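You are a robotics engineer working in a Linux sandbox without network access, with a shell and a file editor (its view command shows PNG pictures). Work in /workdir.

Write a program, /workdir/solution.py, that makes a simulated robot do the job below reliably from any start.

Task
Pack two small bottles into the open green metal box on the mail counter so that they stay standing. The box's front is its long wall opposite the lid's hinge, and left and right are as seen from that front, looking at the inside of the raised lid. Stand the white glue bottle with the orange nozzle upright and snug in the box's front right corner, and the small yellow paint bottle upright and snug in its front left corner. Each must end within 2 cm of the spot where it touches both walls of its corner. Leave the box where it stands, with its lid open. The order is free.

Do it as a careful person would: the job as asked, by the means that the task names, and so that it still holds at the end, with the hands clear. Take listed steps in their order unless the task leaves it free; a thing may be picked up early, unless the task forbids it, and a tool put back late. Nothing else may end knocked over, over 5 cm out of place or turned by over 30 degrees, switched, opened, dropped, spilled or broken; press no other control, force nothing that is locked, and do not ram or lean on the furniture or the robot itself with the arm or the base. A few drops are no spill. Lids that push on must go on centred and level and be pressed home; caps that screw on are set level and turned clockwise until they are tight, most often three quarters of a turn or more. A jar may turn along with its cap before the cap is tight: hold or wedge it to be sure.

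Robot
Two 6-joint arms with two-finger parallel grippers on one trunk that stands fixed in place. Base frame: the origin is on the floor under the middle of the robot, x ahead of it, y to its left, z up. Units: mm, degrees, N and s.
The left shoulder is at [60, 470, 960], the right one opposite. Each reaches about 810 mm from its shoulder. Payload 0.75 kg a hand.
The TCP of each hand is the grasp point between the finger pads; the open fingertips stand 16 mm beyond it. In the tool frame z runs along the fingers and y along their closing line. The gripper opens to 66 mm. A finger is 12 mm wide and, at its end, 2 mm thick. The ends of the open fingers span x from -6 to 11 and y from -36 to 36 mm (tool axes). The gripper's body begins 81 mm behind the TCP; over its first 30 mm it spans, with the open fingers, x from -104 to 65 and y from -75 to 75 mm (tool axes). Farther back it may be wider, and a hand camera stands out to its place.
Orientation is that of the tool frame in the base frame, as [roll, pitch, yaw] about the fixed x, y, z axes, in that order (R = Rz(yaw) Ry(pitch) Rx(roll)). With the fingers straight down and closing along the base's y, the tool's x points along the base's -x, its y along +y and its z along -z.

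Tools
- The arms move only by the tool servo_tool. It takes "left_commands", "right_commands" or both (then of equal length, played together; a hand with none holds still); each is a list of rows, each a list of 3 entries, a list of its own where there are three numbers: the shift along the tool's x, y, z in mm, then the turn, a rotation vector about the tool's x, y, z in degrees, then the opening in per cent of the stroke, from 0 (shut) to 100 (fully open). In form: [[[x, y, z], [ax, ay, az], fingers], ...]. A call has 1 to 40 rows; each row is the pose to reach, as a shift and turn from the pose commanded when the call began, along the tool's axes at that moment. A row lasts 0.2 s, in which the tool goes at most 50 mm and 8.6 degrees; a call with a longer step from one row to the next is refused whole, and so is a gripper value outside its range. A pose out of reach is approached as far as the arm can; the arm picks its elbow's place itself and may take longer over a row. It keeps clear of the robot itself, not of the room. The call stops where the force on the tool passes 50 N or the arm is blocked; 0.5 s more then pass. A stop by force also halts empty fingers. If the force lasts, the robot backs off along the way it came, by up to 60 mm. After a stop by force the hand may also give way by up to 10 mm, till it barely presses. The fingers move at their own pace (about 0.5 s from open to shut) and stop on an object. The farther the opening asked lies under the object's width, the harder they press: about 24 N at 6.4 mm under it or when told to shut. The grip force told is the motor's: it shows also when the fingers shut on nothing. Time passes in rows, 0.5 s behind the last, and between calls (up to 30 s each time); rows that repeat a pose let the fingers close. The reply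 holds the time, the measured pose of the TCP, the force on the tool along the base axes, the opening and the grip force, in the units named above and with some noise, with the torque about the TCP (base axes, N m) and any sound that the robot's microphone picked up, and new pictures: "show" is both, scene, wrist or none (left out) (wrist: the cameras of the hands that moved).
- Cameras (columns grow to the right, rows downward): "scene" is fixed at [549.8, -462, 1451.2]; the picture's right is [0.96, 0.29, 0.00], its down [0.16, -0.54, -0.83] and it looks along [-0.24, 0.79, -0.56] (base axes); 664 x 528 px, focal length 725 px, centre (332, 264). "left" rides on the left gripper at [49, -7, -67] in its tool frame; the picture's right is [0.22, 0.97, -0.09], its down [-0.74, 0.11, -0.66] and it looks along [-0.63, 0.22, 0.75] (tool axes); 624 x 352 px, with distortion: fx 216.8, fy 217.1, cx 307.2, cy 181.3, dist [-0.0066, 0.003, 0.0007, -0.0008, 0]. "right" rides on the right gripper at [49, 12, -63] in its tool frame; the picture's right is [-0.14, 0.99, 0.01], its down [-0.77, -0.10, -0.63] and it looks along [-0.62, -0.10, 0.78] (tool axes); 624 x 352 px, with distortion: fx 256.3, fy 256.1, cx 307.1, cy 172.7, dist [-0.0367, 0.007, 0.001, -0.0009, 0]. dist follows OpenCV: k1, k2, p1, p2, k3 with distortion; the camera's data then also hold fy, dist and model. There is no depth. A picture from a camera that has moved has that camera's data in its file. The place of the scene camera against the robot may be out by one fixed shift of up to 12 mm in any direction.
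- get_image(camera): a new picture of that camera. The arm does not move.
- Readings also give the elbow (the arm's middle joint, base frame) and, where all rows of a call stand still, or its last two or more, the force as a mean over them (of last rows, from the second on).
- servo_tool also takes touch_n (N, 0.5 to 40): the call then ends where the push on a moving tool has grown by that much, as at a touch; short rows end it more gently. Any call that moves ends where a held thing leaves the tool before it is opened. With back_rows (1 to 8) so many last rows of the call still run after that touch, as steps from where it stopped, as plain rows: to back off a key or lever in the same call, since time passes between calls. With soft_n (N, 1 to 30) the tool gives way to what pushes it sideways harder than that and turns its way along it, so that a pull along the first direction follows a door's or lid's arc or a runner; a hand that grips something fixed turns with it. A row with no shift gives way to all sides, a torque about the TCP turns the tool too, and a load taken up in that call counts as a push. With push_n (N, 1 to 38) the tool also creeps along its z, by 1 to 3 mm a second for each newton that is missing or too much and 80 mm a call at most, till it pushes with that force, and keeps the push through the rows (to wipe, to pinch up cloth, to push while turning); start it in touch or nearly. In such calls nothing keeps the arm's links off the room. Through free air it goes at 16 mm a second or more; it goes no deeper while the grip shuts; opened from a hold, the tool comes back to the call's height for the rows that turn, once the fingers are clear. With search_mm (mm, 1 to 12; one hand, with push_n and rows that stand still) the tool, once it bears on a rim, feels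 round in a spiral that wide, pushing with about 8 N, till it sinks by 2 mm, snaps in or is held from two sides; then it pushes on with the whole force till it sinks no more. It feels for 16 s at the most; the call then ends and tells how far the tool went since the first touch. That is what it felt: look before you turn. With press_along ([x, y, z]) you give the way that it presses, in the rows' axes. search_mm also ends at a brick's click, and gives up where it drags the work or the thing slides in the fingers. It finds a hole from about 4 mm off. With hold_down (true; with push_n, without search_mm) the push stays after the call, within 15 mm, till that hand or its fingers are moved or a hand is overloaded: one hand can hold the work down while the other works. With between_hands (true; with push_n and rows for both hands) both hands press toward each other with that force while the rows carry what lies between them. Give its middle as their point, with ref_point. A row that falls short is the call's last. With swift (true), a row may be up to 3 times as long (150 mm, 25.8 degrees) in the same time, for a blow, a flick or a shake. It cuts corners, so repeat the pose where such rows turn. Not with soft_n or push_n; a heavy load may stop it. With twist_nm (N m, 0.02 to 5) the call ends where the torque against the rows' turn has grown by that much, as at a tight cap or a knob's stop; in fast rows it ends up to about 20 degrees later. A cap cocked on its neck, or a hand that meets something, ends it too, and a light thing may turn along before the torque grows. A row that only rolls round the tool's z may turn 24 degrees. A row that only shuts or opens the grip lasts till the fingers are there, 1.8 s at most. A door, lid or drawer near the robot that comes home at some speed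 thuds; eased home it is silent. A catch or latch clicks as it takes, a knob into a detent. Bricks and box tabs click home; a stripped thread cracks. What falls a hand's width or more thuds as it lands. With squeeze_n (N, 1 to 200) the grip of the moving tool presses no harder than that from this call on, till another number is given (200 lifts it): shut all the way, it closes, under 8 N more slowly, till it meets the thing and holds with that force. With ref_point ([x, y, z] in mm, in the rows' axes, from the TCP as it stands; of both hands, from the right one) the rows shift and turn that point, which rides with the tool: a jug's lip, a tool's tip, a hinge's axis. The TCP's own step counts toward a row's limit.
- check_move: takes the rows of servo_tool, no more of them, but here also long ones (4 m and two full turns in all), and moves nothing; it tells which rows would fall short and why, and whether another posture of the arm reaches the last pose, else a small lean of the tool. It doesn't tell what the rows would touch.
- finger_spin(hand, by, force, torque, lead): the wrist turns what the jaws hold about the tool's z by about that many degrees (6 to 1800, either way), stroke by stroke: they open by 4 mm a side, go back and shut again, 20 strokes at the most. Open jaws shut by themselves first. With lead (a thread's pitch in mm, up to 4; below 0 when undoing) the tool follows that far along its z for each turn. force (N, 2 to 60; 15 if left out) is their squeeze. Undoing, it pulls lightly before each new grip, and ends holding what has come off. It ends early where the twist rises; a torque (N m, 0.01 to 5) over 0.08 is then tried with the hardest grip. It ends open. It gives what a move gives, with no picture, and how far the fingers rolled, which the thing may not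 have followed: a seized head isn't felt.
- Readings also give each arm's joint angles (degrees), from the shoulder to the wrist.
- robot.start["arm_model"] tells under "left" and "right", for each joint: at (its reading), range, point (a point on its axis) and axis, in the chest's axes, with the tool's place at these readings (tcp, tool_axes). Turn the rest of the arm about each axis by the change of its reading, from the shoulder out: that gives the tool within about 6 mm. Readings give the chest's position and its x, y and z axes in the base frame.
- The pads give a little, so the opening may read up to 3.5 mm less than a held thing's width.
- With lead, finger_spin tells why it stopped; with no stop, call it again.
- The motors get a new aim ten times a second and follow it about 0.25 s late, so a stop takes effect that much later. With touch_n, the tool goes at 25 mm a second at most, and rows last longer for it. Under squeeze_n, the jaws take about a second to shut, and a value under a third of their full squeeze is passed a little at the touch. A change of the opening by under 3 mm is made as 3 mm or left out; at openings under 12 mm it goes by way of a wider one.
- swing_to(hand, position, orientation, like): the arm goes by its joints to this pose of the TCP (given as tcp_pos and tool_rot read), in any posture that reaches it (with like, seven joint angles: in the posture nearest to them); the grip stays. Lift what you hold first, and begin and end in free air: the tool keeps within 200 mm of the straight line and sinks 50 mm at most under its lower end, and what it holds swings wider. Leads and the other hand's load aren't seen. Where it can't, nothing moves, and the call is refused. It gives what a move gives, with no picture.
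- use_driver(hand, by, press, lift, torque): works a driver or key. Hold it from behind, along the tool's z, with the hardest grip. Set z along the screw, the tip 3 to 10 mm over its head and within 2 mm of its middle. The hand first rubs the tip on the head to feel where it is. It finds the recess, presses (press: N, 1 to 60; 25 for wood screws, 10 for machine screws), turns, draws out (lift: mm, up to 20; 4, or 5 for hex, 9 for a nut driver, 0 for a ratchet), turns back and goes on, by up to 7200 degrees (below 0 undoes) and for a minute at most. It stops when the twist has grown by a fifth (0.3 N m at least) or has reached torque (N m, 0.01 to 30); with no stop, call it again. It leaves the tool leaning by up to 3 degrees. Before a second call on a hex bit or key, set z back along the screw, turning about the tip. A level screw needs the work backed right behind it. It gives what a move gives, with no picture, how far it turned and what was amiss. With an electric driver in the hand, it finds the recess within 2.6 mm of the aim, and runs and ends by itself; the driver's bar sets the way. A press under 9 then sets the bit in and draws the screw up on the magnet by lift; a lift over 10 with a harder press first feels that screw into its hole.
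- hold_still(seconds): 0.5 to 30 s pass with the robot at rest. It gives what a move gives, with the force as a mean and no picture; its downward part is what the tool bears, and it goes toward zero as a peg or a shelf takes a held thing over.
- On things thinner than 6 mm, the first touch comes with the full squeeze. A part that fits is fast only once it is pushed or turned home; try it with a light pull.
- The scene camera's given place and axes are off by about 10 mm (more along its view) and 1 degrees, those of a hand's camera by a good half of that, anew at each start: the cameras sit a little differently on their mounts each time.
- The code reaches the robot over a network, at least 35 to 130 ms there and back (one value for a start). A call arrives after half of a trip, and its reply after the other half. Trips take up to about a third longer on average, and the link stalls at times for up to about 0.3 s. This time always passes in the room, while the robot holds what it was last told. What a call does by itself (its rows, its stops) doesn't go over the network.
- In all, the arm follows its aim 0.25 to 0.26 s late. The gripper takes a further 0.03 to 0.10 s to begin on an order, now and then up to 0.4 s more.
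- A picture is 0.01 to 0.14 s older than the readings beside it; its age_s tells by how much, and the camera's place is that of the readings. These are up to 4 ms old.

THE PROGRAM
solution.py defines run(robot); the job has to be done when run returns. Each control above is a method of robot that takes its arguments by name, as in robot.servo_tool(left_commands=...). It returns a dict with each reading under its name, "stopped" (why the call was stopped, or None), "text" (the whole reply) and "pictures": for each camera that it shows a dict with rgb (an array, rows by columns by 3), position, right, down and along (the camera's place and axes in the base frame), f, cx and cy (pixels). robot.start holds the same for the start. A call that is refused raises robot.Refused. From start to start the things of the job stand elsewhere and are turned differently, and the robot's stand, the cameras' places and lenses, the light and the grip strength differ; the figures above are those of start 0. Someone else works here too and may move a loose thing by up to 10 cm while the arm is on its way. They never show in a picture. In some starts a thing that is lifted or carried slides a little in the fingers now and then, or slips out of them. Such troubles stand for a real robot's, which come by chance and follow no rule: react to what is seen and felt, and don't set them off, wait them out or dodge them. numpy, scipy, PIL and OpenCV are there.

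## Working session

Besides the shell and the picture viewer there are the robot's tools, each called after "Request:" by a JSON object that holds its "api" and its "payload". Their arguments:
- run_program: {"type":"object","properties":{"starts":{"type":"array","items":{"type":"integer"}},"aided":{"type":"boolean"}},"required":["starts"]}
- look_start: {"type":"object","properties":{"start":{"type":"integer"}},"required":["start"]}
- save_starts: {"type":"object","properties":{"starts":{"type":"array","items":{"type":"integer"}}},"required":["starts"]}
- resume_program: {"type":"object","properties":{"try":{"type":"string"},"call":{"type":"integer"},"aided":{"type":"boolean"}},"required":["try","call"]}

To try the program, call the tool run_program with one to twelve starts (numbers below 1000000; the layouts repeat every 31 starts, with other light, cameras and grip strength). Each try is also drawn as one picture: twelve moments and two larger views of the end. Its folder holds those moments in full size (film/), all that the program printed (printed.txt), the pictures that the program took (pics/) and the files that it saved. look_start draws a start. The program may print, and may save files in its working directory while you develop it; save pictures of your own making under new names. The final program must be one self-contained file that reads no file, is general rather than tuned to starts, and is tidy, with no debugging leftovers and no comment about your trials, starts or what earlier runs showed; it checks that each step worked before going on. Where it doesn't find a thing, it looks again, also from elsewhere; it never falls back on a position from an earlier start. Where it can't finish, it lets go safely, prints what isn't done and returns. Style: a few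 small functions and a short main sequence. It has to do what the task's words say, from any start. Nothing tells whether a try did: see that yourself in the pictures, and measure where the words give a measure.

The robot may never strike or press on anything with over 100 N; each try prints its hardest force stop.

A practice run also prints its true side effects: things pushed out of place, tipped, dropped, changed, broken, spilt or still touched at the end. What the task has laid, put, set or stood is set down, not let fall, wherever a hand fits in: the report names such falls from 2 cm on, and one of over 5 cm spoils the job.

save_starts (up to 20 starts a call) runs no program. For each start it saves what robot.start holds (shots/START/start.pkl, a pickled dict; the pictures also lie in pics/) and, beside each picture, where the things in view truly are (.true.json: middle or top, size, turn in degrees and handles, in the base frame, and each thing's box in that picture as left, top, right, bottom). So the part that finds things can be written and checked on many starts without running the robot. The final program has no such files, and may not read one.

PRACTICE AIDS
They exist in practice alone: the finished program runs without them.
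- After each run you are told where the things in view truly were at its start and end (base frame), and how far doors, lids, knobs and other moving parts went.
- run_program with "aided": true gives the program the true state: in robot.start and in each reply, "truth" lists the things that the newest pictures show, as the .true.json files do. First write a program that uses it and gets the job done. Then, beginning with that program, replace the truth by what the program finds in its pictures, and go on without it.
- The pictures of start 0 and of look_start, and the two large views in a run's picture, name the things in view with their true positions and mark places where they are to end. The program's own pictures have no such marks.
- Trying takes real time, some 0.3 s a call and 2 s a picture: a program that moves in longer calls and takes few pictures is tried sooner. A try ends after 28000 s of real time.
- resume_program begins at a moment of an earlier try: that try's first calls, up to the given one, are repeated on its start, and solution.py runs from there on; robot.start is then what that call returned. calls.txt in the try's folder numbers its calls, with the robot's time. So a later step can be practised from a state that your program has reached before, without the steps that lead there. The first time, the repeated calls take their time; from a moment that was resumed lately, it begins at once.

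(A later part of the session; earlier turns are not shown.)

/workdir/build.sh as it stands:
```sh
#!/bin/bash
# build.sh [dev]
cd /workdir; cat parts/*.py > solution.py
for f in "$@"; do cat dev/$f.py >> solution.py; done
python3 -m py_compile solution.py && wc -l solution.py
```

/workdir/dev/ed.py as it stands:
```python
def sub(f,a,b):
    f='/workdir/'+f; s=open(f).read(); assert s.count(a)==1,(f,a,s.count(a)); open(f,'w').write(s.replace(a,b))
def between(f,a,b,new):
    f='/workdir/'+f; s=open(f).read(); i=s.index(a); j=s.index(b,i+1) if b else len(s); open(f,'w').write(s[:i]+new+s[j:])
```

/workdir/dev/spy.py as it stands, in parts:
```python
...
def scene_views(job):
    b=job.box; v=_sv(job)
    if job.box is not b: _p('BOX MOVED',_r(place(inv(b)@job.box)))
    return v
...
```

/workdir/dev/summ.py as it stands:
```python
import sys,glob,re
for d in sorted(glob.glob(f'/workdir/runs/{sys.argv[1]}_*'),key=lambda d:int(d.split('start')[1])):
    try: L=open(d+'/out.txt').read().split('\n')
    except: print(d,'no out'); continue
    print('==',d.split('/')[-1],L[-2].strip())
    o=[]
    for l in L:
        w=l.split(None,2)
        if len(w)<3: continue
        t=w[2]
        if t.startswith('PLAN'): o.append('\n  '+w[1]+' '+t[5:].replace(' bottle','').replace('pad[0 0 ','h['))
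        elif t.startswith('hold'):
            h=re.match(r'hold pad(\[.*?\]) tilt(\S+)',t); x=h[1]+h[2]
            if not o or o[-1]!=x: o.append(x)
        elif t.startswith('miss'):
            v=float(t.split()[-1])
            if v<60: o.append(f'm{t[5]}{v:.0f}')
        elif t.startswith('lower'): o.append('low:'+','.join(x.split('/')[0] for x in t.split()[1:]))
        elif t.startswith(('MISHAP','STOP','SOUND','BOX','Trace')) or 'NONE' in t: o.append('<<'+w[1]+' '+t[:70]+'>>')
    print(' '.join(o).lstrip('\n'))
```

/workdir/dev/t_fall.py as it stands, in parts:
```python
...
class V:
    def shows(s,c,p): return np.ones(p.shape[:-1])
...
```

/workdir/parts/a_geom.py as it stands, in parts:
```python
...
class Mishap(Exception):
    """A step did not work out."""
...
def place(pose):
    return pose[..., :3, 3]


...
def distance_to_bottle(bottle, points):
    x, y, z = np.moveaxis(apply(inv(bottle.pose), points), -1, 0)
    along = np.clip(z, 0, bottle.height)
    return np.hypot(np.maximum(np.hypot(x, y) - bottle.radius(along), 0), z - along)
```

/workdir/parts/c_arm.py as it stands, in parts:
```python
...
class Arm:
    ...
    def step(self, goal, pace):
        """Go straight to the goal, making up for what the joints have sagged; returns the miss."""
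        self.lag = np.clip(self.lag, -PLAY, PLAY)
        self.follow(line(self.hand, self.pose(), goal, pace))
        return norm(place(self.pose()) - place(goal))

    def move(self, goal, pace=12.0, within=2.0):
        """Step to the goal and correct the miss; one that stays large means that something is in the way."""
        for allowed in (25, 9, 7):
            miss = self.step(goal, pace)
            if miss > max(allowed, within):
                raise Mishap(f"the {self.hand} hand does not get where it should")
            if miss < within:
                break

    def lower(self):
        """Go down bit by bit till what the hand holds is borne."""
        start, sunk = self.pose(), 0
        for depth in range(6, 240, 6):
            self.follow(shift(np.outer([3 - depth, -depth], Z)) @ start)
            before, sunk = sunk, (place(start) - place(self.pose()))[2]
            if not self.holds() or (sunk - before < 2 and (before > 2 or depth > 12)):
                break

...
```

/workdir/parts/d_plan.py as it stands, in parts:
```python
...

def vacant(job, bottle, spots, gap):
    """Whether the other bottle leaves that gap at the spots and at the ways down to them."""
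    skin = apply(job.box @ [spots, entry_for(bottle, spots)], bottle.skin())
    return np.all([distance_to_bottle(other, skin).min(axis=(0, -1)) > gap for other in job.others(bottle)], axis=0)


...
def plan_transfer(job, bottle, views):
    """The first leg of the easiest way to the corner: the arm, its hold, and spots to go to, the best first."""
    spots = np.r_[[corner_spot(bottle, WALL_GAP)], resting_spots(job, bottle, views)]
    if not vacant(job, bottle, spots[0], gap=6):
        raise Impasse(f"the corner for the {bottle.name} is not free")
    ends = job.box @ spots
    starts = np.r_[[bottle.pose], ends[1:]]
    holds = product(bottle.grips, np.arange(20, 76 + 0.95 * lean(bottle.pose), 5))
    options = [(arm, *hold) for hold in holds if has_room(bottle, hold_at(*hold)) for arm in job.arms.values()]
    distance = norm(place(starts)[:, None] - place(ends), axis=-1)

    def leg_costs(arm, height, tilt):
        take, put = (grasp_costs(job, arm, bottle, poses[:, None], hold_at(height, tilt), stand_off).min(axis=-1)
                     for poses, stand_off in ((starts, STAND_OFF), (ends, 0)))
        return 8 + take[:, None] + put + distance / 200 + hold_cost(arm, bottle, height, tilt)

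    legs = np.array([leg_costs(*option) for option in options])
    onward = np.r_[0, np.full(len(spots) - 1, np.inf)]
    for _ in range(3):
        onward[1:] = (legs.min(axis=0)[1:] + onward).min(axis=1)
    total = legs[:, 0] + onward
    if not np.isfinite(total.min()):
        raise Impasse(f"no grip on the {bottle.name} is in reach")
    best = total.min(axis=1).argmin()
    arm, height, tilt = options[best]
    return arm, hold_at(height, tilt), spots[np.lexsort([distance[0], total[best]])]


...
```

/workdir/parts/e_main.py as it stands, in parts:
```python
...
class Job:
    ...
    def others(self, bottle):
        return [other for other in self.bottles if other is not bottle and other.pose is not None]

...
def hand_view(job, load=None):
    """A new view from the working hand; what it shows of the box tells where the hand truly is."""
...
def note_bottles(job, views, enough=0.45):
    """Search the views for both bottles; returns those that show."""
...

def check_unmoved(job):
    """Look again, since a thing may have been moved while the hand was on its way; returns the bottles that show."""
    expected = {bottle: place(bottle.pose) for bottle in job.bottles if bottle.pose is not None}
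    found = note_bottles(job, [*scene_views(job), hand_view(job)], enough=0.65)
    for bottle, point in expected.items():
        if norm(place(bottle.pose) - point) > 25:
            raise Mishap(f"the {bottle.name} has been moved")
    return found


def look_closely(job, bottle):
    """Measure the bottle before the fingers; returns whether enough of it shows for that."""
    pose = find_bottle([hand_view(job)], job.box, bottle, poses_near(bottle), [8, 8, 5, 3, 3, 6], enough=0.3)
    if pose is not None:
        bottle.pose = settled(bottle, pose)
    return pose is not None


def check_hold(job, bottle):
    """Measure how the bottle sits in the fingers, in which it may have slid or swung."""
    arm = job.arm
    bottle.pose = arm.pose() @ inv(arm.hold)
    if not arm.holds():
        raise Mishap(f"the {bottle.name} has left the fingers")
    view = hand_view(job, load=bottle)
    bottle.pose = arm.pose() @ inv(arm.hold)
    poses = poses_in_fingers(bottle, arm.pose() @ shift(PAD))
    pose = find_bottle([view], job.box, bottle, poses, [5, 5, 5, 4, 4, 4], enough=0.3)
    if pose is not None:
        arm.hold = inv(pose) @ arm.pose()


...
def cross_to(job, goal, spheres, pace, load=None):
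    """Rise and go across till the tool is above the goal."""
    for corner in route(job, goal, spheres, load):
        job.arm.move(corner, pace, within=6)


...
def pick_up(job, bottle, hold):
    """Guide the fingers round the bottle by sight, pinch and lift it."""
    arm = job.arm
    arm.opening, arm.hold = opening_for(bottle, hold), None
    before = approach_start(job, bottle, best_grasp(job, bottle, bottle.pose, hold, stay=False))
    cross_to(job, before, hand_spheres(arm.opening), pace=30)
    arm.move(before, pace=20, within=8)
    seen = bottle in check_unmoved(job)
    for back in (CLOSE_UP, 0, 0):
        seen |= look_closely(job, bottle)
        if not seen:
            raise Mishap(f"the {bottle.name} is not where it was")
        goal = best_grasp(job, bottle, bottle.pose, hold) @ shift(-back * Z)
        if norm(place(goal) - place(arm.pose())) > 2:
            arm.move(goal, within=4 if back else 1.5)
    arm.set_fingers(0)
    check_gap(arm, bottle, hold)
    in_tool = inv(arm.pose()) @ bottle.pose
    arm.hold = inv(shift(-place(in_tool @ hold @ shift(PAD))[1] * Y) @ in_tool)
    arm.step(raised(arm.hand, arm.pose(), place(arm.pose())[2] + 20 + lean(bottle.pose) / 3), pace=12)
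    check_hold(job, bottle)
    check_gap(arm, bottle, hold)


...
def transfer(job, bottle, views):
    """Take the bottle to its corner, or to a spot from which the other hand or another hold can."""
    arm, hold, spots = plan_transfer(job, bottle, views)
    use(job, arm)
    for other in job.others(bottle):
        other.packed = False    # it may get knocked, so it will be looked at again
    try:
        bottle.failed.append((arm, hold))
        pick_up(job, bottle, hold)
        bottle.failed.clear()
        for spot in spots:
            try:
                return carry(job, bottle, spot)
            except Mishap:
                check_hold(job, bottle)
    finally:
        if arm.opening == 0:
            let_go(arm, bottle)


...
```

```bash
cd /workdir && python3 dev/summ.py 033 | cut -c1-900; for n in 200 201 202 203 204 205; do echo == $n; cat runs/033_start$n/printed.txt | cut -c1-200 | head -20; done; ls runs/033_start204
```

```text
== 033_start200 372.5 c218 end cpu 97
  c10 paint right h[90] tilt50 to [-51 -175 0] <<c18 MISHAP in pick_up the right hand does not get where it should>> 
  c24 paint right h[90] tilt50 to [-51 -175 0] [-0 -1 88]49 [0 -1 88]50 [0 -0 87]50 [1 0 87]48 low:,2.2,-0.1 
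  c60 paint left h[90] tilt35 to [-61 96 2] <<c65 MISHAP in pick_up the left hand does not get where it should>> 
  c71 paint left h[90] tilt35 to [-61 96 2] [-1 1 90]32 <<c88 MISHAP FORCED DROP at [-48 -17 91] toward 106 0>> <<c92 MISHAP in carry forced>> <<c92 MISHAP in check_hold the paint bottle has left the fingers>> 
  c101 paint left h[90] tilt95 to [-61 96 2] [-0 -0 91]95 <<c126 BOX MOVED [-16 -3 0]>> [0 2 92]96 <<c131 see paint NONE 0.30 1>> [0 2 92]96 <<c133 see paint NONE 0.15 1>> [0 2 92]96 low:,3.2,1.5 mp5 mp5 
  c144 glue left h[108] tilt40 to [-52 -88 2] <<c151 see paint NONE 0.50 2>> [0 -1 108]41 <<c168 MISHAP FORCED DROP at [-20 -148 93] toward -86 0>> <<c170 SOUND heard: thud>> <<c172 MISHAP in carry forced>> <<c172 MISHAP in check_hold the glue bottle has left the fingers>> 
  c181 glue left h[108] tilt35 to [-52 -88 2] <<c186 see paint NONE 0.63 2>> [-0 -1 108]35 [0 -1 108]35 low:,3.6,0.4 mg5 mg5 mp7 mp7
== 033_start201 550.8 c318 end cpu 150
  c10 paint right h[90] tilt45 to [-51 -86 2] [-0 0 89]45 <<c33 STOP stopped in row 11 (right hand): the held thing left the tool; the>> <<c33 SOUND heard: thud>> <<c33 MISHAP in carry stopped in row 11 (right hand): the held thing left th>> <<c33 MISHAP in check_hold the paint bottle has left the fingers>> 
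  c42 paint right h[90] tilt45 to [-51 -86 2] [1 1 90]45 [2 1 91]45 low:,3.7,1.0 
  c78 paint left h[90] tilt35 to [-61 96 2] <<c83 MISHAP in pick_up the left hand does not get where it should>> 
  c89 paint left h[90] tilt35 to [-61 96 2] [0 0 90]34 [-0 0 90]34 [0 0 90]34 low:,3.6,0.1 mp9 mp9 
  c126 glue right h[108] tilt45 to [-52 -88 2] <<c131 MISHAP in pick_up the right hand does not get where it should>> <<c133 see paint NONE 0.63 2>> 
  c137 glue right h[108] tilt45 to [-52 -88 2] [2 1 109]46 <<c157 MISHAP FORCED DROP at [5 -199 87] toward -38 2>> <<c161 MISHAP in carry forced>> <<c161 MISHAP in check_hold the glue bottle has left the fingers>> <<c166 see paint NONE 0.62 2>> 
  c170 glue left h[108] tilt50 to [-52 -88 2] <<c176 MISHAP in pick_up the left hand does not get where it should>> <<c178 see paint NONE 0.63 2>> 
  c184 glue right h[108] tilt50 to [-52 -88 2] <<c187 MISHAP in pick_up the right hand does not get where it should>> 
  c193 glue left h[108] tilt50 to [-52 -88 2] <<c199 MISHAP in pick_up the left hand does not get where it should>> <<c201 see paint NONE 0.64 2>> 
  c207 glue right h[108] tilt50 to [-52 -88 2] <<c210 MISHAP in pick_up the right hand does not get where it should>> <<c218 see paint NONE 0.63 2>> mp7 
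  c232 glue left h[108] tilt50 to [-52 -88 2] <<c238 MISHAP in pick_up the left hand does not get where it should>> 
  c246 glue right h[108] tilt50 to [-52 -88 2] <<c249 MISHAP in pick_up the right hand does not get where it should>> 
  c255 glue left h[108] tilt50 to [-52 -88 2] <<c261 MISHAP in pick_up the left hand does not get where it should>> 
  c269 glue right h[108] tilt50 to [-52 -88 2] <<c272 MISHAP in pick_up the right hand does not get where it should>> 
  c278 glue right h[108] tilt65 to [-52 -88 2] [2 -1 109]65 [2 -1 109]56 [2 -1 109]57 low:,3.8,1.6 mg6 mg6 mp5 mp5
== 033_start202 752.0 c466 end cpu 191
  c10 paint right h[90] tilt40 to [-51 -175 0] <<c18 MISHAP in pick_up the right hand does not get where it should>> 
  c24 paint right h[90] tilt40 to [-51 -175 0] <<c27 MISHAP in pick_up the right hand does not get where it should>> 
  c29 paint right h[56] tilt40 to [-51 -175 0] [-0 -0 56]38 [-1 -0 56]38 [-0 -0 56]38 low:,3.1,0.0 
  c66 paint left h[90] tilt45 to [-61 96 2] <<c71 MISHAP in pick_up the left hand does not get where it should>> 
  c79 paint left h[90] tilt45 to [-61 96 2] <<c84 MISHAP in pick_up the left hand does not get where it should>> 
  c86 paint left h[90] tilt45 to [-61 96 2] [-1 1 90]44 <<c105 MISHAP FORCED DROP at [-47 17 91] toward -144 0>> <<c109 MISHAP in carry forced>> <<c109 MISHAP in check_hold the paint bottle has left the fingers>> <<c120 MISHAP in plan_transfer the corner for the glue bottle is not free>> <<c128 MISHAP in plan_transfer the corner for the glue bottle is not free>> 
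  c136 paint left h[14] tilt90 to [-0 89 20] <<c139 MISHAP in pick_up the left hand does not get where it should>> 
  c145 paint left h[56] tilt95 to [-0 -9 20] [-0 0 58]95 [-2 -1 58]94 [-2 -0 58]94 low:,0.6,0.7,0.0 
  c187 paint left h[90] tilt80 to [-61 96 2] [1 -1 86]78 <<c211 BOX MOVED [0 8 0]>> [-0 0 88]78 [-1 -0 87]77 [-2 -1 87]76 low:,0.7,3.4,5.0,0.2 mp7 mp7 
  c233 glue right h[108] tilt55 to [-52 -88 2] <<c238 MISHAP in pick_up the right hand does not get where it should>> 
  c244 glue right h[108] tilt55 to [-52 -88 2] <<c247 MISHAP in pick_up the right hand does not get where it should>> 
  c249 glue right h[108] tilt40 to [-42 -175 0] [0 0 108]40 [-0 0 108]41 [0 0 108]41 low:,0.4,0.3,0.0 
  c287 glue left h[108] tilt50 to [-52 -88 2] <<c292 MISHAP in pick_up the left hand does not get where it should>> 
  c300 glue left h[108] tilt50 to [-52 -88 2] <<c305 MISHAP in pick_up the left hand does not get where it should>> 
  c307 glue left h[108] tilt50 to [-52 -88 2] [-0 -0 107]50 <<c323 STOP stopped in row 6 (left hand): the held thing left the tool; the c>> <<c323 MISHAP in carry stopped in row 6 (left hand): the held thing left the >> <<c323 MISHAP in check_hold the glue bottle has left the fingers>> mp7 mp7 
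  c338 glue left h[108] tilt50 to [-52 -88 2] <<c343 MISHAP in pick_up the left hand does not get where it should>> 
  c351 glue left h[108] tilt50 to [-52 -88 2] <<c356 MISHAP in pick_up the left hand does not get where it should>> 
  c358 glue left h[108] tilt50 to [-52 -88 2] [0 -0 108]50 <<c375 STOP stopped in row 11 (left hand): the held thing left the tool; the >> <<c375 MISHAP in carry stopped in row 11 (left hand): the held thing left the>> <<c375 MISHAP in check_hold the glue bottle has left the fingers>> 
  c384 glue left h[108] tilt95 to [29 -156 26] [-0 0 108]95 <<c402 STOP stopped in row 4 (left hand): the held thing left the tool; the c>> <<c402 MISHAP in carry stopped in row 4 (left hand): the held thing left the >> <<c402 MISHAP in check_hold the glue bottle has left the fingers>> 
  c411 glue left h[108] tilt100 to [29 -216 26] [-1 1 107]100 <<c429 STOP stopped in row 9 (left hand): the held thing left the tool; the c>> <<c429 MISHAP in carry stopped in row 9 (left hand): the held thing left the >> <<c429 MISHAP in check_hold the glue bottle has left the fingers>> 
  c438 glue left h[16] tilt90 to [-70 -19 28] <<c453 STOP stopped in row 7 (left hand): the held thing left the tool; the c>> <<c453 MISHAP in pick_up stopped in row 7 (left hand): the held thing left th>> mp8 mp8
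== 033_start203 972.1 c547 end cpu 234
  c10 paint left h[90] tilt45 to [-61 96 2] <<c13 MISHAP in pick_up the left hand does not get where it should>> 
  c24 paint left h[90] tilt45 to [-61 96 2] <<c29 MISHAP in pick_up the left hand does not get where it should>> 
  c31 paint left h[90] tilt45 to [-61 96 2] [-1 1 89]45 <<c52 MISHAP FORCED DROP at [-47 67 89] toward -68 1>> <<c56 MISHAP in carry forced>> <<c56 MISHAP in check_hold the paint bottle has left the fingers>> 
  c65 paint left h[90] tilt80 to [-61 96 2] <<c83 STOP stopped in row 8 (left hand): the held thing left the tool; the c>> <<c83 MISHAP in pick_up stopped in row 8 (left hand): the held thing left th>> <<c87 BOX MOVED [-1 10 0]>> 
  c92 paint left h[90] tilt85 to [-61 96 2] <<c110 STOP stopped in row 8 (left hand): the held thing left the tool; the c>> <<c110 MISHAP in pick_up stopped in row 8 (left hand): the held thing left th>> 
  c119 paint left h[90] tilt95 to [-61 96 2] [0 -0 91]96 <<c137 STOP stopped in row 6 (left hand): the held thing left the tool; the c>> <<c137 MISHAP in carry stopped in row 6 (left hand): the held thing left the >> <<c137 MISHAP in check_hold the paint bottle has left the fingers>> 
  c148 glue left h[108] tilt50 to [-52 -88 2] <<c155 MISHAP in pick_up the paint bottle has been moved>> 
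  c161 glue left h[108] tilt50 to [-52 -88 2] <<c166 MISHAP in pick_up the paint bottle has been moved>> 
  c168 glue left h[108] tilt50 to [-52 -88 2] [-1 1 108]50 <<c186 MISHAP FORCED DROP at [-23 -132 98] toward 84 0>> <<c190 MISHAP in carry forced>> <<c190 MISHAP in check_hold the glue bottle has left the fingers>> 
  c199 glue left h[16] tilt50 to [-20 -265 0] <<c202 MISHAP in pick_up the left hand does not get where it should>> 
  c208 glue left h[108] tilt85 to [-52 -88 2] [2 -1 108]85 <<c227 STOP stopped in row 6 (left hand): the held thing left the tool; the c>> <<c227 MISHAP in carry stopped in row 6 (left hand): the held thing left the >> <<c227 MISHAP in check_hold the glue bottle has left the fingers>> 
  c236 glue left h[16] tilt90 to [-20 -135 26] [-1 -0 17]89 [1 -1 17]92 [1 -1 16]92 [1 -1 13]93 low:,1.9,-0.0,0.2 
  c286 paint left h[90] tilt95 to [-61 96 2] <<c290 MISHAP in pick_up the left hand does not get where it should>> <<c292 see glue  NONE -0.15 2>> 
  c296 paint left h[90] tilt95 to [-61 96 2] <<c301 see glue  NONE -0.03 2>> [2 -0 88]94 <<c319 BOX MOVED [-3 9 0]>> <<c320 see paint NONE 0.30 1>> [2 -0 88]94 <<c324 see paint NONE 0.28 1>> [2 -0 88]94 <<c326 see paint NONE 0.20 1>> [2 -0 88]94 low:,-0.0,0.2,0.4 <<c335 see paint NONE -0.00 2>> mp1 
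  c345 glue right h[108] tilt55 to [-42 -265 0] <<c351 MISHAP in pick_up the right hand does not get where it should>> <<c353 see paint NONE 0.60 2>> 
  c359 glue right h[108] tilt55 to [-42 -265 0] <<c366 MISHAP in pick_up the right hand does not get where it should>> <<c368 see paint NONE 0.60 2>> 
  c374 glue right h[108] tilt55 to [-42 -265 0] <<c380 MISHAP in pick_up the right hand does not get where it should>> <<c382 see paint NONE 0.60 2>> 
  c388 glue right h[108] tilt40 to [-42 -325 0] <<c394 MISHAP in pick_up the right hand does not get where it should>> <<c396 see paint NONE 0.59 2>> 
  c402 glue right h[108] tilt40 to [-42 -325 0] <<c408 MISHAP in pick_up the right hand does not get where it should>> <<c410 see paint NONE 0.60 2>> 
  c416 glue right h[108] tilt55 to [-42 -265 0] <<c422 MISHAP in pick_up the right hand does not get where it should>> <<c424 see paint NONE 0.60 2>> mp3 mp3 
  c438 glue right h[108] tilt40 to [-42 -325 0] <<c444 MISHAP in pick_up the right hand does not get where it should>> <<c446 see paint NONE 0.60 2>> 
  c452 glue right h[108] tilt70 to [-42 -175 0] <<c458 MISHAP in pick_up the right hand does not get where it should>> <<c460 see paint NONE 0.60 2>> 
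  c466 glue right h[108] tilt70 to [-42 -175 0] <<c472 MISHAP in pick_up the right hand does not get where it should>> <<c474 see paint NONE 0.60 2>> 
  c480 glue left h[108] tilt95 to [-52 -88 2] <<c483 MISHAP in pick_up the left hand does not get where it should>> <<c485 see paint NONE 0.60 2>> 
  c489 glue right h[108] tilt40 to [-42 -325 0] <<c499 see paint NONE 0.60 2>> <<c512 STOP stopped in row 8 (right hand): the held thing left the tool; the >> <<c512 MISHAP in pick_up stopped in row 8 (right hand): the held thing left t>> <<c517 see paint NONE 0.60 2>> <<c517 see glue  NONE -1.10 2>> <<c523 see glue  NONE -1.00 2>> <<c527 see glue  NONE -0.66 2>> <<c531 see glue  NONE -0.62 2>> <<c535 see glue  NONE -0.91 2>> <<c539 see glue  NONE -1.10 2>> <<c539 MISHAP in locate the glue bottle is nowhere to be seen>> <<c541 see paint NONE 0.60 2>> <<c541 see glue  NONE -1.10 2>> <<c545 see glue  NONE -0.78 2>> mp1
== 033_start204 594.6 c359 end cpu 164
  c10 paint left h[90] tilt55 to [-61 96 2] <<c13 MISHAP in pick_up the left hand does not get where it should>> 
  c24 paint right h[90] tilt40 to [-51 -235 0] <<c27 MISHAP in pick_up the right hand does not get where it should>> 
  c29 paint left h[90] tilt55 to [-61 96 2] <<c34 MISHAP in pick_up the left hand does not get where it should>> 
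  c42 paint right h[90] tilt40 to [-51 -235 0] <<c45 MISHAP in pick_up the right hand does not get where it should>> 
  c47 paint right h[56] tilt40 to [-51 -235 0] [-3 -2 55]38 [-3 -2 56]38 low:,1.5,0.2,0.1 
  c83 paint left h[90] tilt40 to [-61 96 2] <<c88 MISHAP in pick_up the left hand does not get where it should>> 
  c98 glue left h[108] tilt45 to [-52 -88 2] <<c103 MISHAP in pick_up the left hand does not get where it should>> 
  c109 glue left h[108] tilt45 to [-52 -88 2] [0 -0 110]46 <<c129 MISHAP FORCED DROP at [-32 -88 94] toward 15 0>> <<c133 MISHAP in carry forced>> <<c133 MISHAP in check_hold the glue bottle has left the fingers>> mg29 mg29 
  c142 glue left h[108] tilt35 to [-52 -88 2] [-1 1 107]35 low:,4.3,0.3 mg7 mg7 
  c176 paint left h[90] tilt40 to [-61 96 2] [-2 2 92]39 <<c199 MISHAP FORCED DROP at [-47 79 168] toward -71 0>> <<c201 SOUND heard: thud>> <<c203 MISHAP in carry forced>> <<c203 MISHAP in check_hold the paint bottle has left the fingers>> 
  c212 paint left h[90] tilt90 to [-61 96 2] [2 0 89]90 <<c228 STOP stopped in row 5 (left hand): the held thing left the tool; the c>> <<c228 MISHAP in carry stopped in row 5 (left hand): the held thing left the >> <<c228 MISHAP in check_hold the paint bottle has left the fingers>> 
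  c237 paint left h[90] tilt90 to [-61 96 2] <<c242 MISHAP in pick_up the paint bottle has been moved>> 
  c248 paint left h[90] tilt85 to [-61 96 2] <<c267 STOP stopped in row 6 (left hand): the held thing left the tool; the c>> <<c267 MISHAP in pick_up stopped in row 6 (left hand): the held thing left th>> 
  c276 paint left h[90] tilt90 to [-61 96 2] [2 0 91]92 [6 2 91]82 [4 2 89]81 [-12 -3 82]71 low:,-0.0,-0.1,0.2 <<c312 BOX MOVED [-12 29 0]>> 
  c317 paint left h[90] tilt75 to [-61 96 2] [-1 0 91]78 [-1 -0 91]70 [-2 -0 92]71 [-1 0 92]71 low:,1.5,3.0,0.1 mp6 mp6 mg8 mg8
== 033_start205 697.4 c425 end cpu 182
<<c8 see paint NONE 0.00 1>> <<c10 see paint NONE 0.00 2>> <<c14 see paint NONE 0.24 2>> <<c18 see paint NONE 0.29 2>> <<c22 see paint NONE 0.00 2>> 
  c31 paint right h[90] tilt40 to [-51 -175 0] [0 -0 89]39 [0 -0 89]40 [0 0 89]40 low:,2.0,-0.1 
  c65 paint left h[90] tilt35 to [-61 96 2] <<c70 MISHAP in pick_up the left hand does not get where it should>> 
  c76 paint left h[90] tilt35 to [-61 96 2] [-2 2 93]36 <<c94 MISHAP FORCED DROP at [-50 7 92] toward 45 0>> <<c98 MISHAP in carry forced>> <<c98 MISHAP in check_hold the paint bottle has left the fingers>> <<c103 see paint NONE -0.73 2>> 
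  c107 paint left h[56] tilt90 to [-0 -72 20] [-2 0 56]87 [-3 -0 54]89 low:,3.9,0.4 
  c146 paint left h[90] tilt75 to [-61 96 2] <<c155 see paint NONE 0.12 1>> <<c159 see paint NONE 0.29 1>> [1 -0 88]75 [2 0 88]76 [2 0 88]77 low:,0.1,0.1,0.1 <<c183 BOX MOVED [-3 4 0]>> mp8 mp8 
  c186 glue left h[108] tilt50 to [-52 -88 2] <<c187 MISHAP in pick_up the left hand does not get where it should>> 
  c195 glue right h[108] tilt55 to [-52 -88 2] <<c198 MISHAP in pick_up the right hand does not get where it should>> 
  c200 glue left h[108] tilt50 to [-52 -88 2] <<c205 MISHAP in pick_up the left hand does not get where it should>> <<c207 see paint NONE 0.65 2>> <<c213 see paint NONE 0.41 2>> 
  c213 glue right h[108] tilt55 to [-52 -88 2] <<c216 MISHAP in pick_up the right hand does not get where it should>> 
  c218 glue left h[108] tilt50 to [-52 -88 2] <<c223 MISHAP in pick_up the left hand does not get where it should>> <<c225 see paint NONE 0.60 2>> 
  c231 glue right h[108] tilt55 to [-52 -88 2] <<c234 MISHAP in pick_up the right hand does not get where it should>> mp8 mp8 
  c240 glue right h[66] tilt45 to [-42 -175 0] [-2 -2 66]44 [-2 -2 66]45 [-2 -2 67]45 low:,4.9,0.2 
  c277 glue left h[108] tilt40 to [-52 -88 2] <<c282 MISHAP in pick_up the left hand does not get where it should>> <<c284 see paint NONE 0.19 2>> 
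  c288 glue left h[108] tilt40 to [-52 -88 2] <<c293 see paint NONE 0.20 2>> [0 -0 109]40 <<c307 MISHAP FORCED DROP at [-41 -125 91] toward 86 0>> <<c311 MISHAP in carry forced>> <<c311 MISHAP in check_hold the glue bottle has left the fingers>> <<c316 see glue  NONE -0.77 2>> <<c320 see glue  NONE -0.95 2>> 
  c324 glue left h[16] tilt60 to [-42 -78 2] [-3 1 15]59 [-18 15 12]49 [-17 18 -9]61 <<c353 MISHAP in best_grasp there is no room or reach for the hand at the glu>> [-18 18 -12]63 [-24 9 -10]61 [-6 1 10]62 [-2 1 14]60 low:,3.3,0.1 
  c377 glue left h[108] tilt80 to [-52 -88 2] [-2 -0 108]80 [-2 0 108]80 [-2 0 108]81 low:,0.0,0.2,0.1 <<c417 see paint NONE 0.54 2>> mg16 mg15 mp12 mp12
== 200
Setback with the paint bottle: the right hand does not get where it should
Setback with the paint bottle: the left hand does not get where it should
Setback with the paint bottle: the paint bottle has left the fingers
Setback with the glue bottle: the glue bottle has left the fingers
== 201
Setback with the paint bottle: the paint bottle has left the fingers
Setback with the paint bottle: the left hand does not get where it should
Setback with the glue bottle: the right hand does not get where it should
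Setback with the glue bottle: the glue bottle has left the fingers
Setback with the glue bottle: the left hand does not get where it should
Setback with the glue bottle: the right hand does not get where it should
Setback with the glue bottle: the left hand does not get where it should
Setback with the glue bottle: the right hand does not get where it should
Setback with the glue bottle: the left hand does not get where it should
Setback with the glue bottle: the right hand does not get where it should
Setback with the glue bottle: the left hand does not get where it should
Setback with the glue bottle: the right hand does not get where it should
== 202
Setback with the paint bottle: the right hand does not get where it should
Setback with the paint bottle: the right hand does not get where it should
Setback with the paint bottle: the left hand does not get where it should
Setback with the paint bottle: the left hand does not get where it should
Setback with the paint bottle: the paint bottle has left the fingers
Setback with the glue bottle: the corner for the glue bottle is not free
Setback with the glue bottle: the corner for the glue bottle is not free
Setback with the paint bottle: the left hand does not get where it should
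Setback with the glue bottle: the right hand does not get where it should
Setback with the glue bottle: the right hand does not get where it should
Setback with the glue bottle: the left hand does not get where it should
Setback with the glue bottle: the left hand does not get where it should
Setback with the glue bottle: the glue bottle has left the fingers
Setback with the glue bottle: the left hand does not get where it should
Setback with the glue bottle: the left hand does not get where it should
Setback with the glue bottle: the glue bottle has left the fingers
Setback with the glue bottle: the glue bottle has left the fingers
Setback with the glue bottle: the glue bottle has left the fingers
Setback with the glue bottle: stopped in row 7 (left hand): the held thing left the tool; the commanded pose is now the measured one
Not done: the glue bottle is not seen standing in its corner.
== 203
Setback with the paint bottle: the left hand does not get where it should
Setback with the paint bottle: the left hand does not get where it should
Setback with the paint bottle: the paint bottle has left the fingers
Setback with the paint bottle: stopped in row 8 (left hand): the held thing left the tool; the commanded pose is now the measured one
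Setback with the paint bottle: stopped in row 8 (left hand): the held thing left the tool; the commanded pose is now the measured one
Setback with the paint bottle: the paint bottle has left the fingers
Setback with the glue bottle: the paint bottle has been moved
Setback with the glue bottle: the paint bottle has been moved
Setback with the glue bottle: the glue bottle has left the fingers
Setback with the glue bottle: the left hand does not get where it should
Setback with the glue bottle: the glue bottle has left the fingers
Setback with the paint bottle: the left hand does not get where it should
Setback with the glue bottle: the right hand does not get where it should
Setback with the glue bottle: the right hand does not get where it should
Setback with the glue bottle: the right hand does not get where it should
Setback with the glue bottle: the right hand does not get where it should
Setback with the glue bottle: the right hand does not get where it should
Setback with the glue bottle: the right hand does not get where it should
Setback with the glue bottle: the right hand does not get where it should
Setback with the glue bottle: the right hand does not get where it should
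== 204
Setback with the paint bottle: the left hand does not get where it should
Setback with the paint bottle: the right hand does not get where it should
Setback with the paint bottle: the left hand does not get where it should
Setback with the paint bottle: the right hand does not get where it should
Setback with the paint bottle: the left hand does not get where it should
Setback with the glue bottle: the left hand does not get where it should
Setback with the glue bottle: the glue bottle has left the fingers
Setback with the paint bottle: the paint bottle has left the fingers
Setback with the paint bottle: the paint bottle has left the fingers
Setback with the paint bottle: the paint bottle has been moved
Setback with the paint bottle: stopped in row 6 (left hand): the held thing left the tool; the commanded pose is now the measured one
== 205
Setback with the paint bottle: the left hand does not get where it should
Setback with the paint bottle: the paint bottle has left the fingers
Setback with the glue bottle: the left hand does not get where it should
Setback with the glue bottle: the right hand does not get where it should
Setback with the glue bottle: the left hand does not get where it should
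Setback with the glue bottle: the right hand does not get where it should
Setback with the glue bottle: the left hand does not get where it should
Setback with the glue bottle: the right hand does not get where it should
Setback with the glue bottle: the left hand does not get where it should
Setback with the glue bottle: the glue bottle has left the fingers
calls.txt
film
film.png
log.pkl
out.txt
pics
printed.txt
solution.py
```

```bash
cd /workdir && grep -h -B3 "does not get where" runs/033_start20[0124]/out.txt | grep -E "step|mv " | cut -c1-110 | head -90
```

```text
  30.4 c17     step 30 [-1 4 -11] F [0 2 6]
  31.5 c18     step 30 [1 0 -14] F [11 12 -2]
  31.5 c18      mv 6 12.0 13.6 at [-71 -375 105] F [11 12 -2]
 102.9 c63      mv 6 1.0 at [-225 317 270] F [11 2 10]
 108.9 c64     step 30 [2 4 -12] F [-11 10 -2]
 109.9 c65      mv 6 12.7 9.2 at [-86 -115 130] F [1 -1 -7]
 123.5 c82     step 30 [1 3 -16] F [-13 13 -4]
 124.4 c83     step 30 [1 -1 -12] F [-2 3 -9]
 124.4 c83      mv 6 16.9 11.9 at [-90 -26 138] F [-2 3 -9]
 186.8 c129      mv 6 0.9 at [-342 -633 279] F [9 -3 6]
 193.2 c130     step 30 [-2 -2 -15] F [-12 -9 -2]
 194.2 c131      mv 6 15.3 10.0 at [-47 -276 134] F [1 2 -5]
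 267.1 c175     step 30 [-2 2 -18] F [-11 17 -0]
 268.1 c176     step 30 [1 0 -14] F [-2 2 -6]
 268.1 c176      mv 6 17.9 14.3 at [-129 -128 93] F [-2 2 -6]
 292.9 c186     step 30 [1 3 -10] F [-4 -10 2]
 293.8 c187     step 30 [1 2 -11] F [10 16 -1]
 293.8 c187      mv 6 10.2 11.1 at [-139 -156 98] F [10 16 -1]
 320.0 c198     step 30 [0 3 -14] F [-10 16 -1]
 321.0 c199     step 30 [1 -1 -11] F [-5 6 -6]
 321.0 c199      mv 6 14.7 11.3 at [-129 -129 97] F [-5 6 -6]
 345.9 c209     step 30 [1 2 -11] F [-3 -8 2]
 346.8 c210     step 30 [1 1 -12] F [9 18 0]
 346.8 c210      mv 6 10.9 12.2 at [-139 -157 97] F [9 18 0]
 394.7 c237     step 30 [2 4 -18] F [-12 17 -2]
 395.6 c238     step 30 [2 2 -16] F [-2 4 -8]
 395.6 c238      mv 6 18.4 16.0 at [-128 -127 92] F [-2 4 -8]
 412.8 c247      mv 6 1.3 at [-217 -292 286] F [-10 -11 -10]
 421.6 c249     step 30 [-0 2 -14] F [9 20 0]
 421.6 c249      mv 6 9.4 13.7 at [-140 -156 95] F [9 20 0]
 448.1 c260     step 30 [2 4 -20] F [-11 17 0]
 449.2 c261     step 30 [2 0 -16] F [-3 5 -9]
 449.2 c261      mv 6 20.4 16.2 at [-128 -129 92] F [-3 5 -9]
 473.7 c271     step 30 [-1 1 -13] F [-3 -6 2]
 474.7 c272     step 30 [-1 -1 -16] F [6 11 -3]
 474.7 c272      mv 6 13.2 16.5 at [-141 -159 92] F [6 11 -3]
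  28.0 c17     step 30 [0 4 -10] F [3 2 7]
  29.0 c18     step 30 [1 0 -13] F [15 9 0]
  29.0 c18      mv 6 10.8 12.9 at [-65 -352 120] F [15 9 0]
  44.2 c26     step 30 [-1 -0 -10] F [3 1 8]
  45.2 c27     step 30 [0 1 -10] F [15 10 2]
  45.2 c27      mv 6 10.4 10.3 at [-66 -350 122] F [15 10 2]
 108.7 c70     step 30 [0 3 -16] F [-13 14 -1]
 109.8 c71     step 30 [1 -0 -12] F [-2 2 -7]
 109.8 c71      mv 6 16.8 12.1 at [-108 -124 114] F [-2 2 -7]
 135.8 c83     step 30 [-2 3 -16] F [-13 14 -1]
 136.7 c84     step 30 [0 -1 -10] F [-2 3 -6]
 136.7 c84      mv 6 16.3 10.5 at [-107 -123 116] F [-2 3 -6]
 220.8 c138     step 30 [-1 -3 -15] F [-18 11 -1]
 221.8 c139     step 30 [-0 -0 -16] F [1 -1 -4]
 221.8 c139      mv 6 15.8 15.8 at [-15 34 87] F [1 -1 -4]
 386.3 c237     step 30 [-1 -2 -16] F [-12 -8 1]
 387.3 c238     step 30 [0 -0 -12] F [0 -0 -6]
 387.3 c238      mv 6 16.2 12.3 at [-43 -297 118] F [0 -0 -6]
 405.6 c246     step 30 [-1 -1 -14] F [3 -0 6]
 406.7 c247     step 30 [-0 1 -11] F [3 1 -7]
 406.7 c247      mv 6 14.0 10.6 at [-44 -295 121] F [3 1 -7]
 470.6 c291     step 30 [3 4 -17] F [-12 14 -1]
 471.6 c292     step 30 [2 -0 -15] F [0 -1 -6]
 471.6 c292      mv 6 18.0 14.8 at [-101 -128 130] F [0 -1 -6]
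 496.1 c304     step 30 [-2 2 -19] F [-14 13 -1]
 497.3 c305     step 30 [-0 -1 -14] F [-3 2 -7]
 497.3 c305      mv 6 19.3 13.6 at [-94 -120 123] F [-3 2 -7]
 553.0 c342     step 30 [0 4 -17] F [-13 13 -1]
 554.0 c343     step 30 [-0 -1 -13] F [-1 1 -6]
 554.0 c343      mv 6 17.5 13.2 at [-97 -125 125] F [-1 1 -6]
 578.3 c355     step 30 [-2 3 -18] F [-12 14 -1]
 579.3 c356     step 30 [-0 -2 -11] F [-1 2 -8]
 579.3 c356      mv 6 18.5 11.5 at [-96 -127 126] F [-1 2 -8]
  17.8 c11      mv 6 1.7 at [-125 68 269] F [-7 3 -4]
  23.8 c12     step 30 [1 -1 -11] F [-11 16 0]
  24.9 c13      mv 6 11.1 9.6 at [-76 -232 103] F [12 -15 -0]
  50.1 c26     step 30 [1 -1 -12] F [1 3 7]
  51.1 c27     step 30 [0 -1 -12] F [3 4 -3]
  51.1 c27      mv 6 12.3 12.5 at [-83 -335 121] F [3 4 -3]
  68.1 c33     step 30 [1 2 -16] F [-12 13 1]
  69.2 c34     step 30 [2 1 -16] F [8 -11 -4]
  69.2 c34      mv 6 16.4 15.7 at [-75 -230 97] F [8 -11 -4]
  89.7 c44     step 30 [1 0 -11] F [1 1 6]
  90.7 c45     step 30 [0 1 -14] F [14 12 2]
  90.7 c45      mv 6 11.1 13.6 at [-83 -333 120] F [14 12 2]
 152.2 c87     step 30 [-2 1 -13] F [-12 13 -2]
 153.3 c88     step 30 [-1 -1 -11] F [-2 2 -7]
 153.3 c88      mv 6 13.7 11.3 at [-103 -179 122] F [-2 2 -7]
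 181.7 c102     step 30 [-2 1 -18] F [-14 14 -3]
 182.7 c103     step 30 [-2 -3 -16] F [5 -5 -5]
 182.7 c103      mv 6 18.5 16.2 at [-33 -163 131] F [5 -5 -5]
```

```bash
cd /workdir && python3 - <<'E'
import glob,re,collections,numpy as np
D=collections.defaultdict(list)
for f in glob.glob('runs/033_*/out.txt'):
    for l in open(f):
        m=re.search(r'mv (\S+) (.*?) ?at ',l)
        if m and m[2].strip(): D[float(m[1])].append([float(x) for x in m[2].split()])
for k in sorted(D):
    print(k,len(D[k]))
    for i in range(3):
        v=[x[i] for x in D[k] if len(x)>i]
        if v: print('   step',i,len(v),np.percentile(v,[50,90,100]).round(1))
E
```

```text
1.5 60
   step 0 60 [2.1 5.1 9.9]
   step 1 42 [2.1 3.7 5.6]
   step 2 33 [1.9 4.8 6.3]
2.0 22
   step 0 22 [2.8 5.1 5.5]
   step 1 15 [2.1 4.6 6.2]
   step 2 9 [3.3 4.2 5.1]
4.0 45
   step 0 45 [2.7 5.7 9.4]
   step 1 12 [2.2 5.4 6.1]
   step 2 4 [5.  5.3 5.4]
5.0 22
   step 0 22 [1.6 4.1 6.2]
   step 1 1 [3.5 3.5 3.5]
6.0 311
   step 0 311 [ 2.2 15.1 63.7]
   step 1 80 [10.6 15.8 18.6]
   step 2 10 [3.6 7.5 7.5]
8.0 48
   step 0 48 [2.  3.5 7.9]
```

```bash
cd /workdir && awk '{n=substr($2,2)+0; if((n>=190&&n<=212)||(n>=276&&n<=318)) print}' runs/033_start204/out.txt | cut -c1-200
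```

```text
 312.9 c191      mv 1.5 8.1 2.6 1.1 at [-53 -229 94] F [-16 17 -2]
 312.9 c192    see paint [-51 -229 4] L1 1.36 1 err[0 1 4]tilt0
 315.9 c194   fingers 0 gap 22.0 at [-53 -229 94] q [-48 -42 52 4 40 0]
 317.4 c196    see paint [-48 -231 16] L1 1.34 1 err[3 -1 1]tilt1
 317.4 c196   hold pad[-2 2 92] tilt39 gap 22.0 off [1.3 -0.4 0.4 -2.8 -0.5 -2.4]
 321.8 c197      mv 6 1.8 at [-47 -233 168] F [-1 2 -11]
 328.0 c198      mv 6 3.9 at [-47 79 168] F [17 -8 3]
 331.3 c199 MISHAP FORCED DROP at [-47 79 168] toward -71 0
 333.8 c201 SOUND heard: thud
 333.8 c201   fingers 50 gap 49.5 at [-44 53 259] q [-32 -69 60 21 76 -5]
 336.3 c203   fingers 0 gap 0.0 at [-44 54 257] q [-32 -69 61 22 76 -5]
 336.3 c203 MISHAP in carry forced
 336.3 c203 MISHAP in check_hold the paint bottle has left the fingers
 338.9 c205   fingers 44 gap 43.5 at [-43 55 256] q [-32 -69 61 22 76 -6]
 341.6 c208    see paint [-56 85 18] L89 0.98 2 err[-1 3 -1]tilt89
 341.6 c208    see glue  [-48 -89 7] L0 2.19 2 err[-0 0 5]tilt0
 341.6 c208 miss paint bottle inf
 346.5 c212    see paint [-57 83 20] L91 1.95 2 err[-0 1 -0]tilt89
 346.5 c212    see glue  [-50 -89 6] L1 1.72 2 err[-2 -0 4]tilt0
 346.5 c212 miss paint bottle inf
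 346.5 c212 PLAN paint bottle left pad[0 0 90] tilt90 to [-61 96 2]
 453.9 c276    see paint [-22 56 18] L89 2.07 2 err[1 -0 -1]tilt89
 453.9 c276    see glue  [-51 -89 2] L0 1.64 2 err[-2 2 -0]tilt0
 453.9 c276 miss paint bottle inf
 453.9 c276 PLAN paint bottle left pad[0 0 90] tilt90 to [-61 96 2]
 460.1 c277      mv 6 1.0 at [-141 66 279] F [12 -7 6]
 465.9 c279      mv 6 6.9 1.9 at [-19 -0 98] F [-22 12 -5]
 467.0 c280      mv 8 2.9 at [-19 -1 96] F [24 -13 5]
 467.0 c282    see paint [-20 56 18] L88 1.92 2 err[0 -0 -0]tilt89
 467.0 c282    see glue  [-48 -89 2] L1 1.52 2 err[-1 2 -0]tilt0
 467.0 c283    see paint [-18 56 15] L86 1.21 1 err[1 -0 -1]tilt89
 473.0 c284      mv 4 3.2 at [-20 -34 54] F [-22 14 -3]
 473.0 c285    see paint [-19 57 20] L88 0.73 1 err[0 1 2]tilt89
 477.4 c288      mv 1.5 3.2 1.9 1.4 at [-22 -33 21] F [3 -2 -3]
 477.4 c289    see paint [-20 57 22] L90 0.70 1 err[0 1 3]tilt89
 480.4 c291   fingers 0 gap 22.5 at [-22 -33 20] q [-31 -36 46 1 79 61]
 482.6 c293    see paint [-20 58 63] L90 0.61 1 err[1 0 3]tilt89
 482.6 c293   hold pad[2 0 91] tilt92 gap 22.5 off [1.3 -0.0 0.4 -2.5 -0.6 -2.5]
 486.0 c294      mv 6 3.2 at [-27 63 160] F [2 -0 -10]
 493.2 c295      mv 6 3.6 at [-48 79 77] F [20 2 -8]
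 493.2 c297    see paint [-44 70 80] L12 0.43 1 err[2 -1 0]tilt2
 493.2 c297   hold pad[6 2 91] tilt82 gap 22.5 off [1.4 -0.3 0.2 -2.3 -0.6 -2.2]
 495.9 c298      mv 6 0.0 at [-44 70 80] F [19 1 -7]
 497.8 c299      mv 6 5.2 at [-45 82 27] F [-16 0 2]
 497.8 c301    see paint [-43 76 27] L3 0.46 1 err[2 -4 1]tilt9
 497.8 c301   hold pad[4 2 89] tilt81 gap 22.5 off [1.4 -0.0 0.3 -2.5 -0.5 -2.1]
 500.4 c302      mv 5 1.4 at [-46 82 18] F [-14 -2 3]
 500.4 c303    see paint [-44 53 28] L9 0.39 1 err[6 -25 10]tilt11
 500.4 c303   hold pad[-12 -3 82] tilt71 gap 22.5 off [1.5 -0.0 0.4 -2.6 -0.5 -2.1]
 505.1 c305      mv 2.0 3.6 1.2 at [-61 96 11] F [16 -1 -5]
 508.2 c308   lower /[-61,96,11] -0.0/13N[-61,96,11] -0.1/17N[-60,96,11] 0.2/22N[-60,95,11]
 510.7 c310   fingers 46 gap 46.5 at [-61 110 91] q [6 -47 81 -64 92 121]
 513.5 c312 BOX MOVED [-12 29 0]
 513.5 c313    see paint [-66 100 18] L88 0.98 2 err[-0 3 1]tilt89
 513.5 c313    see glue  [-50 -85 1] L0 2.08 2 err[-2 7 -2]tilt0
 513.5 c313 miss paint bottle inf
 521.5 c317    see paint [-65 99 19] L88 2.02 2 err[-0 2 1]tilt89
 521.5 c317    see glue  [-52 -88 2] L1 1.58 2 err[-4 5 -1]tilt0
 521.5 c317 miss paint bottle inf
 521.5 c317 PLAN paint bottle left pad[0 0 90] tilt75 to [-61 96 2]
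 529.4 c318      mv 6 0.9 at [-177 87 283] F [14 -6 11]
```

```bash
cd /workdir && cat > dev/z.py <<'E'
from ed import *
A,B,C,D,M=['parts/'+x+'.py' for x in ('a_geom','b_vision','c_arm','d_plan','e_main')]
between(C,'    def move(self','    def lower(','''    def move(self, goal, pace=12.0, within=2.0, blocked=9.0):
        """Step to the goal and correct the miss; one that stays large means that something is in the way."""
        for allowed in (25, blocked, blocked):
            miss = self.step(goal, pace)
            if miss > allowed:
                raise Mishap(f"the {self.hand} hand does not get where it should")
            if miss < within:
                break

''')
sub(M,'job.arm.move(corner, pace, within=6)','job.arm.move(corner, pace, within=6, blocked=25)')
sub(M,'[5, 5, 5, 4, 4, 4], enough=0.3)','[5, 5, 5, 4, 4, 4], enough=0.55)')
between(M,'def check_unmoved','def look_closely','''def check_unmoved(job, bottle):
    """Look again, since things may have been moved while the hand was on its way; returns whether the bottle shows."""
    expected = place(bottle.pose)
    found = note_bottles(job, [*scene_views(job), hand_view(job)], enough=0.65)
    if norm(place(bottle.pose) - expected) > 25:
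        raise Mishap(f"the {bottle.name} has been moved")
    return bottle in found


''')
sub(M,'seen = bottle in check_unmoved(job)','seen = check_unmoved(job, bottle)')
sub(D,'''    return np.all([distance_to_bottle(other, skin).min(axis=(0, -1)) > gap for other in job.others(bottle)], axis=0)
''','''    free = np.ones(len(spots), bool)
    for other in job.others(bottle):
        free &= distance_to_bottle(other, skin).min(axis=(0, 2)) > gap
    return free
''')
sub(D,'if not vacant(job, bottle, spots[0], gap=6):','if not vacant(job, bottle, spots)[0]:')
sub(D,'def vacant(job, bottle, spots, gap):','def vacant(job, bottle, spots, gap=6):')
sub(M,'        for spot in spots:\n','        for spot in spots[vacant(job, bottle, spots)]:\n')
E
cd dev && python3 z.py && cd .. && ./build.sh spy drop && grep -h -B4 -A3 " 63.7" runs/033_*/out.txt | cut -c1-160
```

```text
1217 solution.py
 276.1 c186 miss glue bottle 135.9
 276.1 c186 miss glue bottle 135.9
 276.1 c186 PLAN glue bottle left pad[0 0 108] tilt50 to [-52 -88 2]
 286.5 c187     step 30 [4 -3 -63] F [-2 -1 -8]
 286.5 c187      mv 6 63.7 at [-40 112 176] F [-2 -1 -8]
 286.5 c187 MISHAP in pick_up the left hand does not get where it should
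 286.5 c189    see paint [-58 95 1] L1 0.89 2 err[0 6 -1]tilt0
 286.5 c189    see glue  [27 -199 1] L0 2.06 2 err[-1 0 1]tilt0
```

```bash
cd /workdir && awk '{n=substr($2,2)+0; if((n>=165&&n<=196)) print}' runs/033_start205/out.txt | cut -c1-200; sed -n 180,190p runs/033_start205/calls.txt | cut -c1-300; tail -12 runs/033_start204/out.txt | cut -c1-200
```

```text
 257.1 c166      mv 6 4.5 at [-49 81 119] F [8 -1 2]
 257.1 c168    see paint [-48 81 119] L0 0.57 1 err[8 4 4]tilt4
 257.1 c168   hold pad[2 0 88] tilt76 gap 22.8 off [-2.0 -0.4 1.5 3.5 -2.0 -4.1]
 259.5 c169      mv 6 0.0 at [-47 81 119] F [10 -1 3]
 262.1 c170      mv 6 4.0 at [-48 83 26] F [3 1 4]
 262.1 c172    see paint [-47 83 26] L2 0.61 1 err[7 4 4]tilt4
 262.1 c172   hold pad[2 0 88] tilt76 gap 22.8 off [-2.0 -0.4 1.5 3.5 -2.0 -4.1]
 264.6 c173      mv 5 0.3 at [-47 82 16] F [4 1 4]
 264.6 c174    see paint [-47 82 16] L2 0.62 1 err[7 4 4]tilt4
 264.6 c174   hold pad[2 0 88] tilt77 gap 22.8 off [-2.0 -0.4 1.5 3.5 -2.0 -4.1]
 268.2 c176      mv 2.0 2.9 1.7 at [-60 95 8] F [5 -2 -8]
 271.1 c179   lower /[-60,95,8] 0.1/12N[-61,95,8] 0.1/16N[-60,95,8] 0.1/20N[-60,94,8]
 273.5 c181   fingers 47 gap 46.6 at [-64 93 94] q [-3 -33 55 -63 117 130]
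 276.1 c182     step 14 [-4 -4 -8] F [-23 -2 -3]
 276.1 c183 BOX MOVED [-3 4 0]
 276.1 c184    see paint [-58 94 1] L1 0.89 2 err[0 5 -1]tilt0
 276.1 c184    see glue  [27 -199 1] L0 1.90 2 err[-2 -0 1]tilt0
 276.1 c184 miss paint bottle 8.4
 276.1 c184 miss paint bottle 8.4
 276.1 c186    see paint [-58 95 1] L1 0.90 2 err[0 6 -1]tilt0
 276.1 c186    see glue  [27 -199 1] L0 1.89 2 err[-2 -0 1]tilt0
 276.1 c186 miss glue bottle 135.9
 276.1 c186 miss glue bottle 135.9
 276.1 c186 PLAN glue bottle left pad[0 0 108] tilt50 to [-52 -88 2]
 286.5 c187     step 30 [4 -3 -63] F [-2 -1 -8]
 286.5 c187      mv 6 63.7 at [-40 112 176] F [-2 -1 -8]
 286.5 c187 MISHAP in pick_up the left hand does not get where it should
 286.5 c189    see paint [-58 95 1] L1 0.89 2 err[0 6 -1]tilt0
 286.5 c189    see glue  [27 -199 1] L0 2.06 2 err[-1 0 1]tilt0
 286.5 c189 miss glue bottle 135.7
 291.3 c190     step 30 [-1 -1 -43] F [10 -1 -4]
 296.5 c195    see paint [-58 95 1] L0 0.62 2 err[0 6 -1]tilt0
 296.5 c195    see glue  [26 -202 2] L0 3.84 2 err[-1 -2 3]tilt0
 296.5 c195 miss glue bottle 137.9
 296.5 c195 PLAN glue bottle right pad[0 0 108] tilt55 to [-52 -88 2]
 301.6 c196      mv 6 1.0 at [-163 -359 286] F [-14 -12 -13]
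180 271.9 s servo_tool
181 273.5 s servo_tool
182 276.1 s servo_tool
183 276.2 s get_image
184 277.0 s get_image
185 280.6 s get_image
186 281.2 s get_image
187 286.5 s servo_tool
188 286.6 s get_image
189 287.3 s get_image
190 291.3 s servo_tool
 577.2 c350   lower /[-61,96,8] 1.5/4N[-61,96,7] 3.0/8N[-61,96,4] 0.1/15N[-61,96,4]
 579.7 c352   fingers 46 gap 46.5 at [-60 98 96] q [5 -35 58 -53 115 130]
 582.5 c355    see paint [-63 96 4] L1 1.28 2 err[0 2 1]tilt0
 582.5 c355    see glue  [-49 -87 1] L1 1.97 2 err[-2 6 -1]tilt0
 582.5 c355 miss paint bottle 5.6
 582.5 c355 miss paint bottle 5.6
 582.5 c357    see paint [-63 95 5] L0 1.49 2 err[-0 2 3]tilt0
 582.5 c357    see glue  [-49 -88 1] L1 2.02 2 err[-2 6 -1]tilt0
 582.5 c357 miss glue bottle 8.2
 582.5 c357 miss glue bottle 8.2
 592.3 c358     step 30 [4 1 -54] F [21 2 -1]
 594.6 c359 end cpu 164
```

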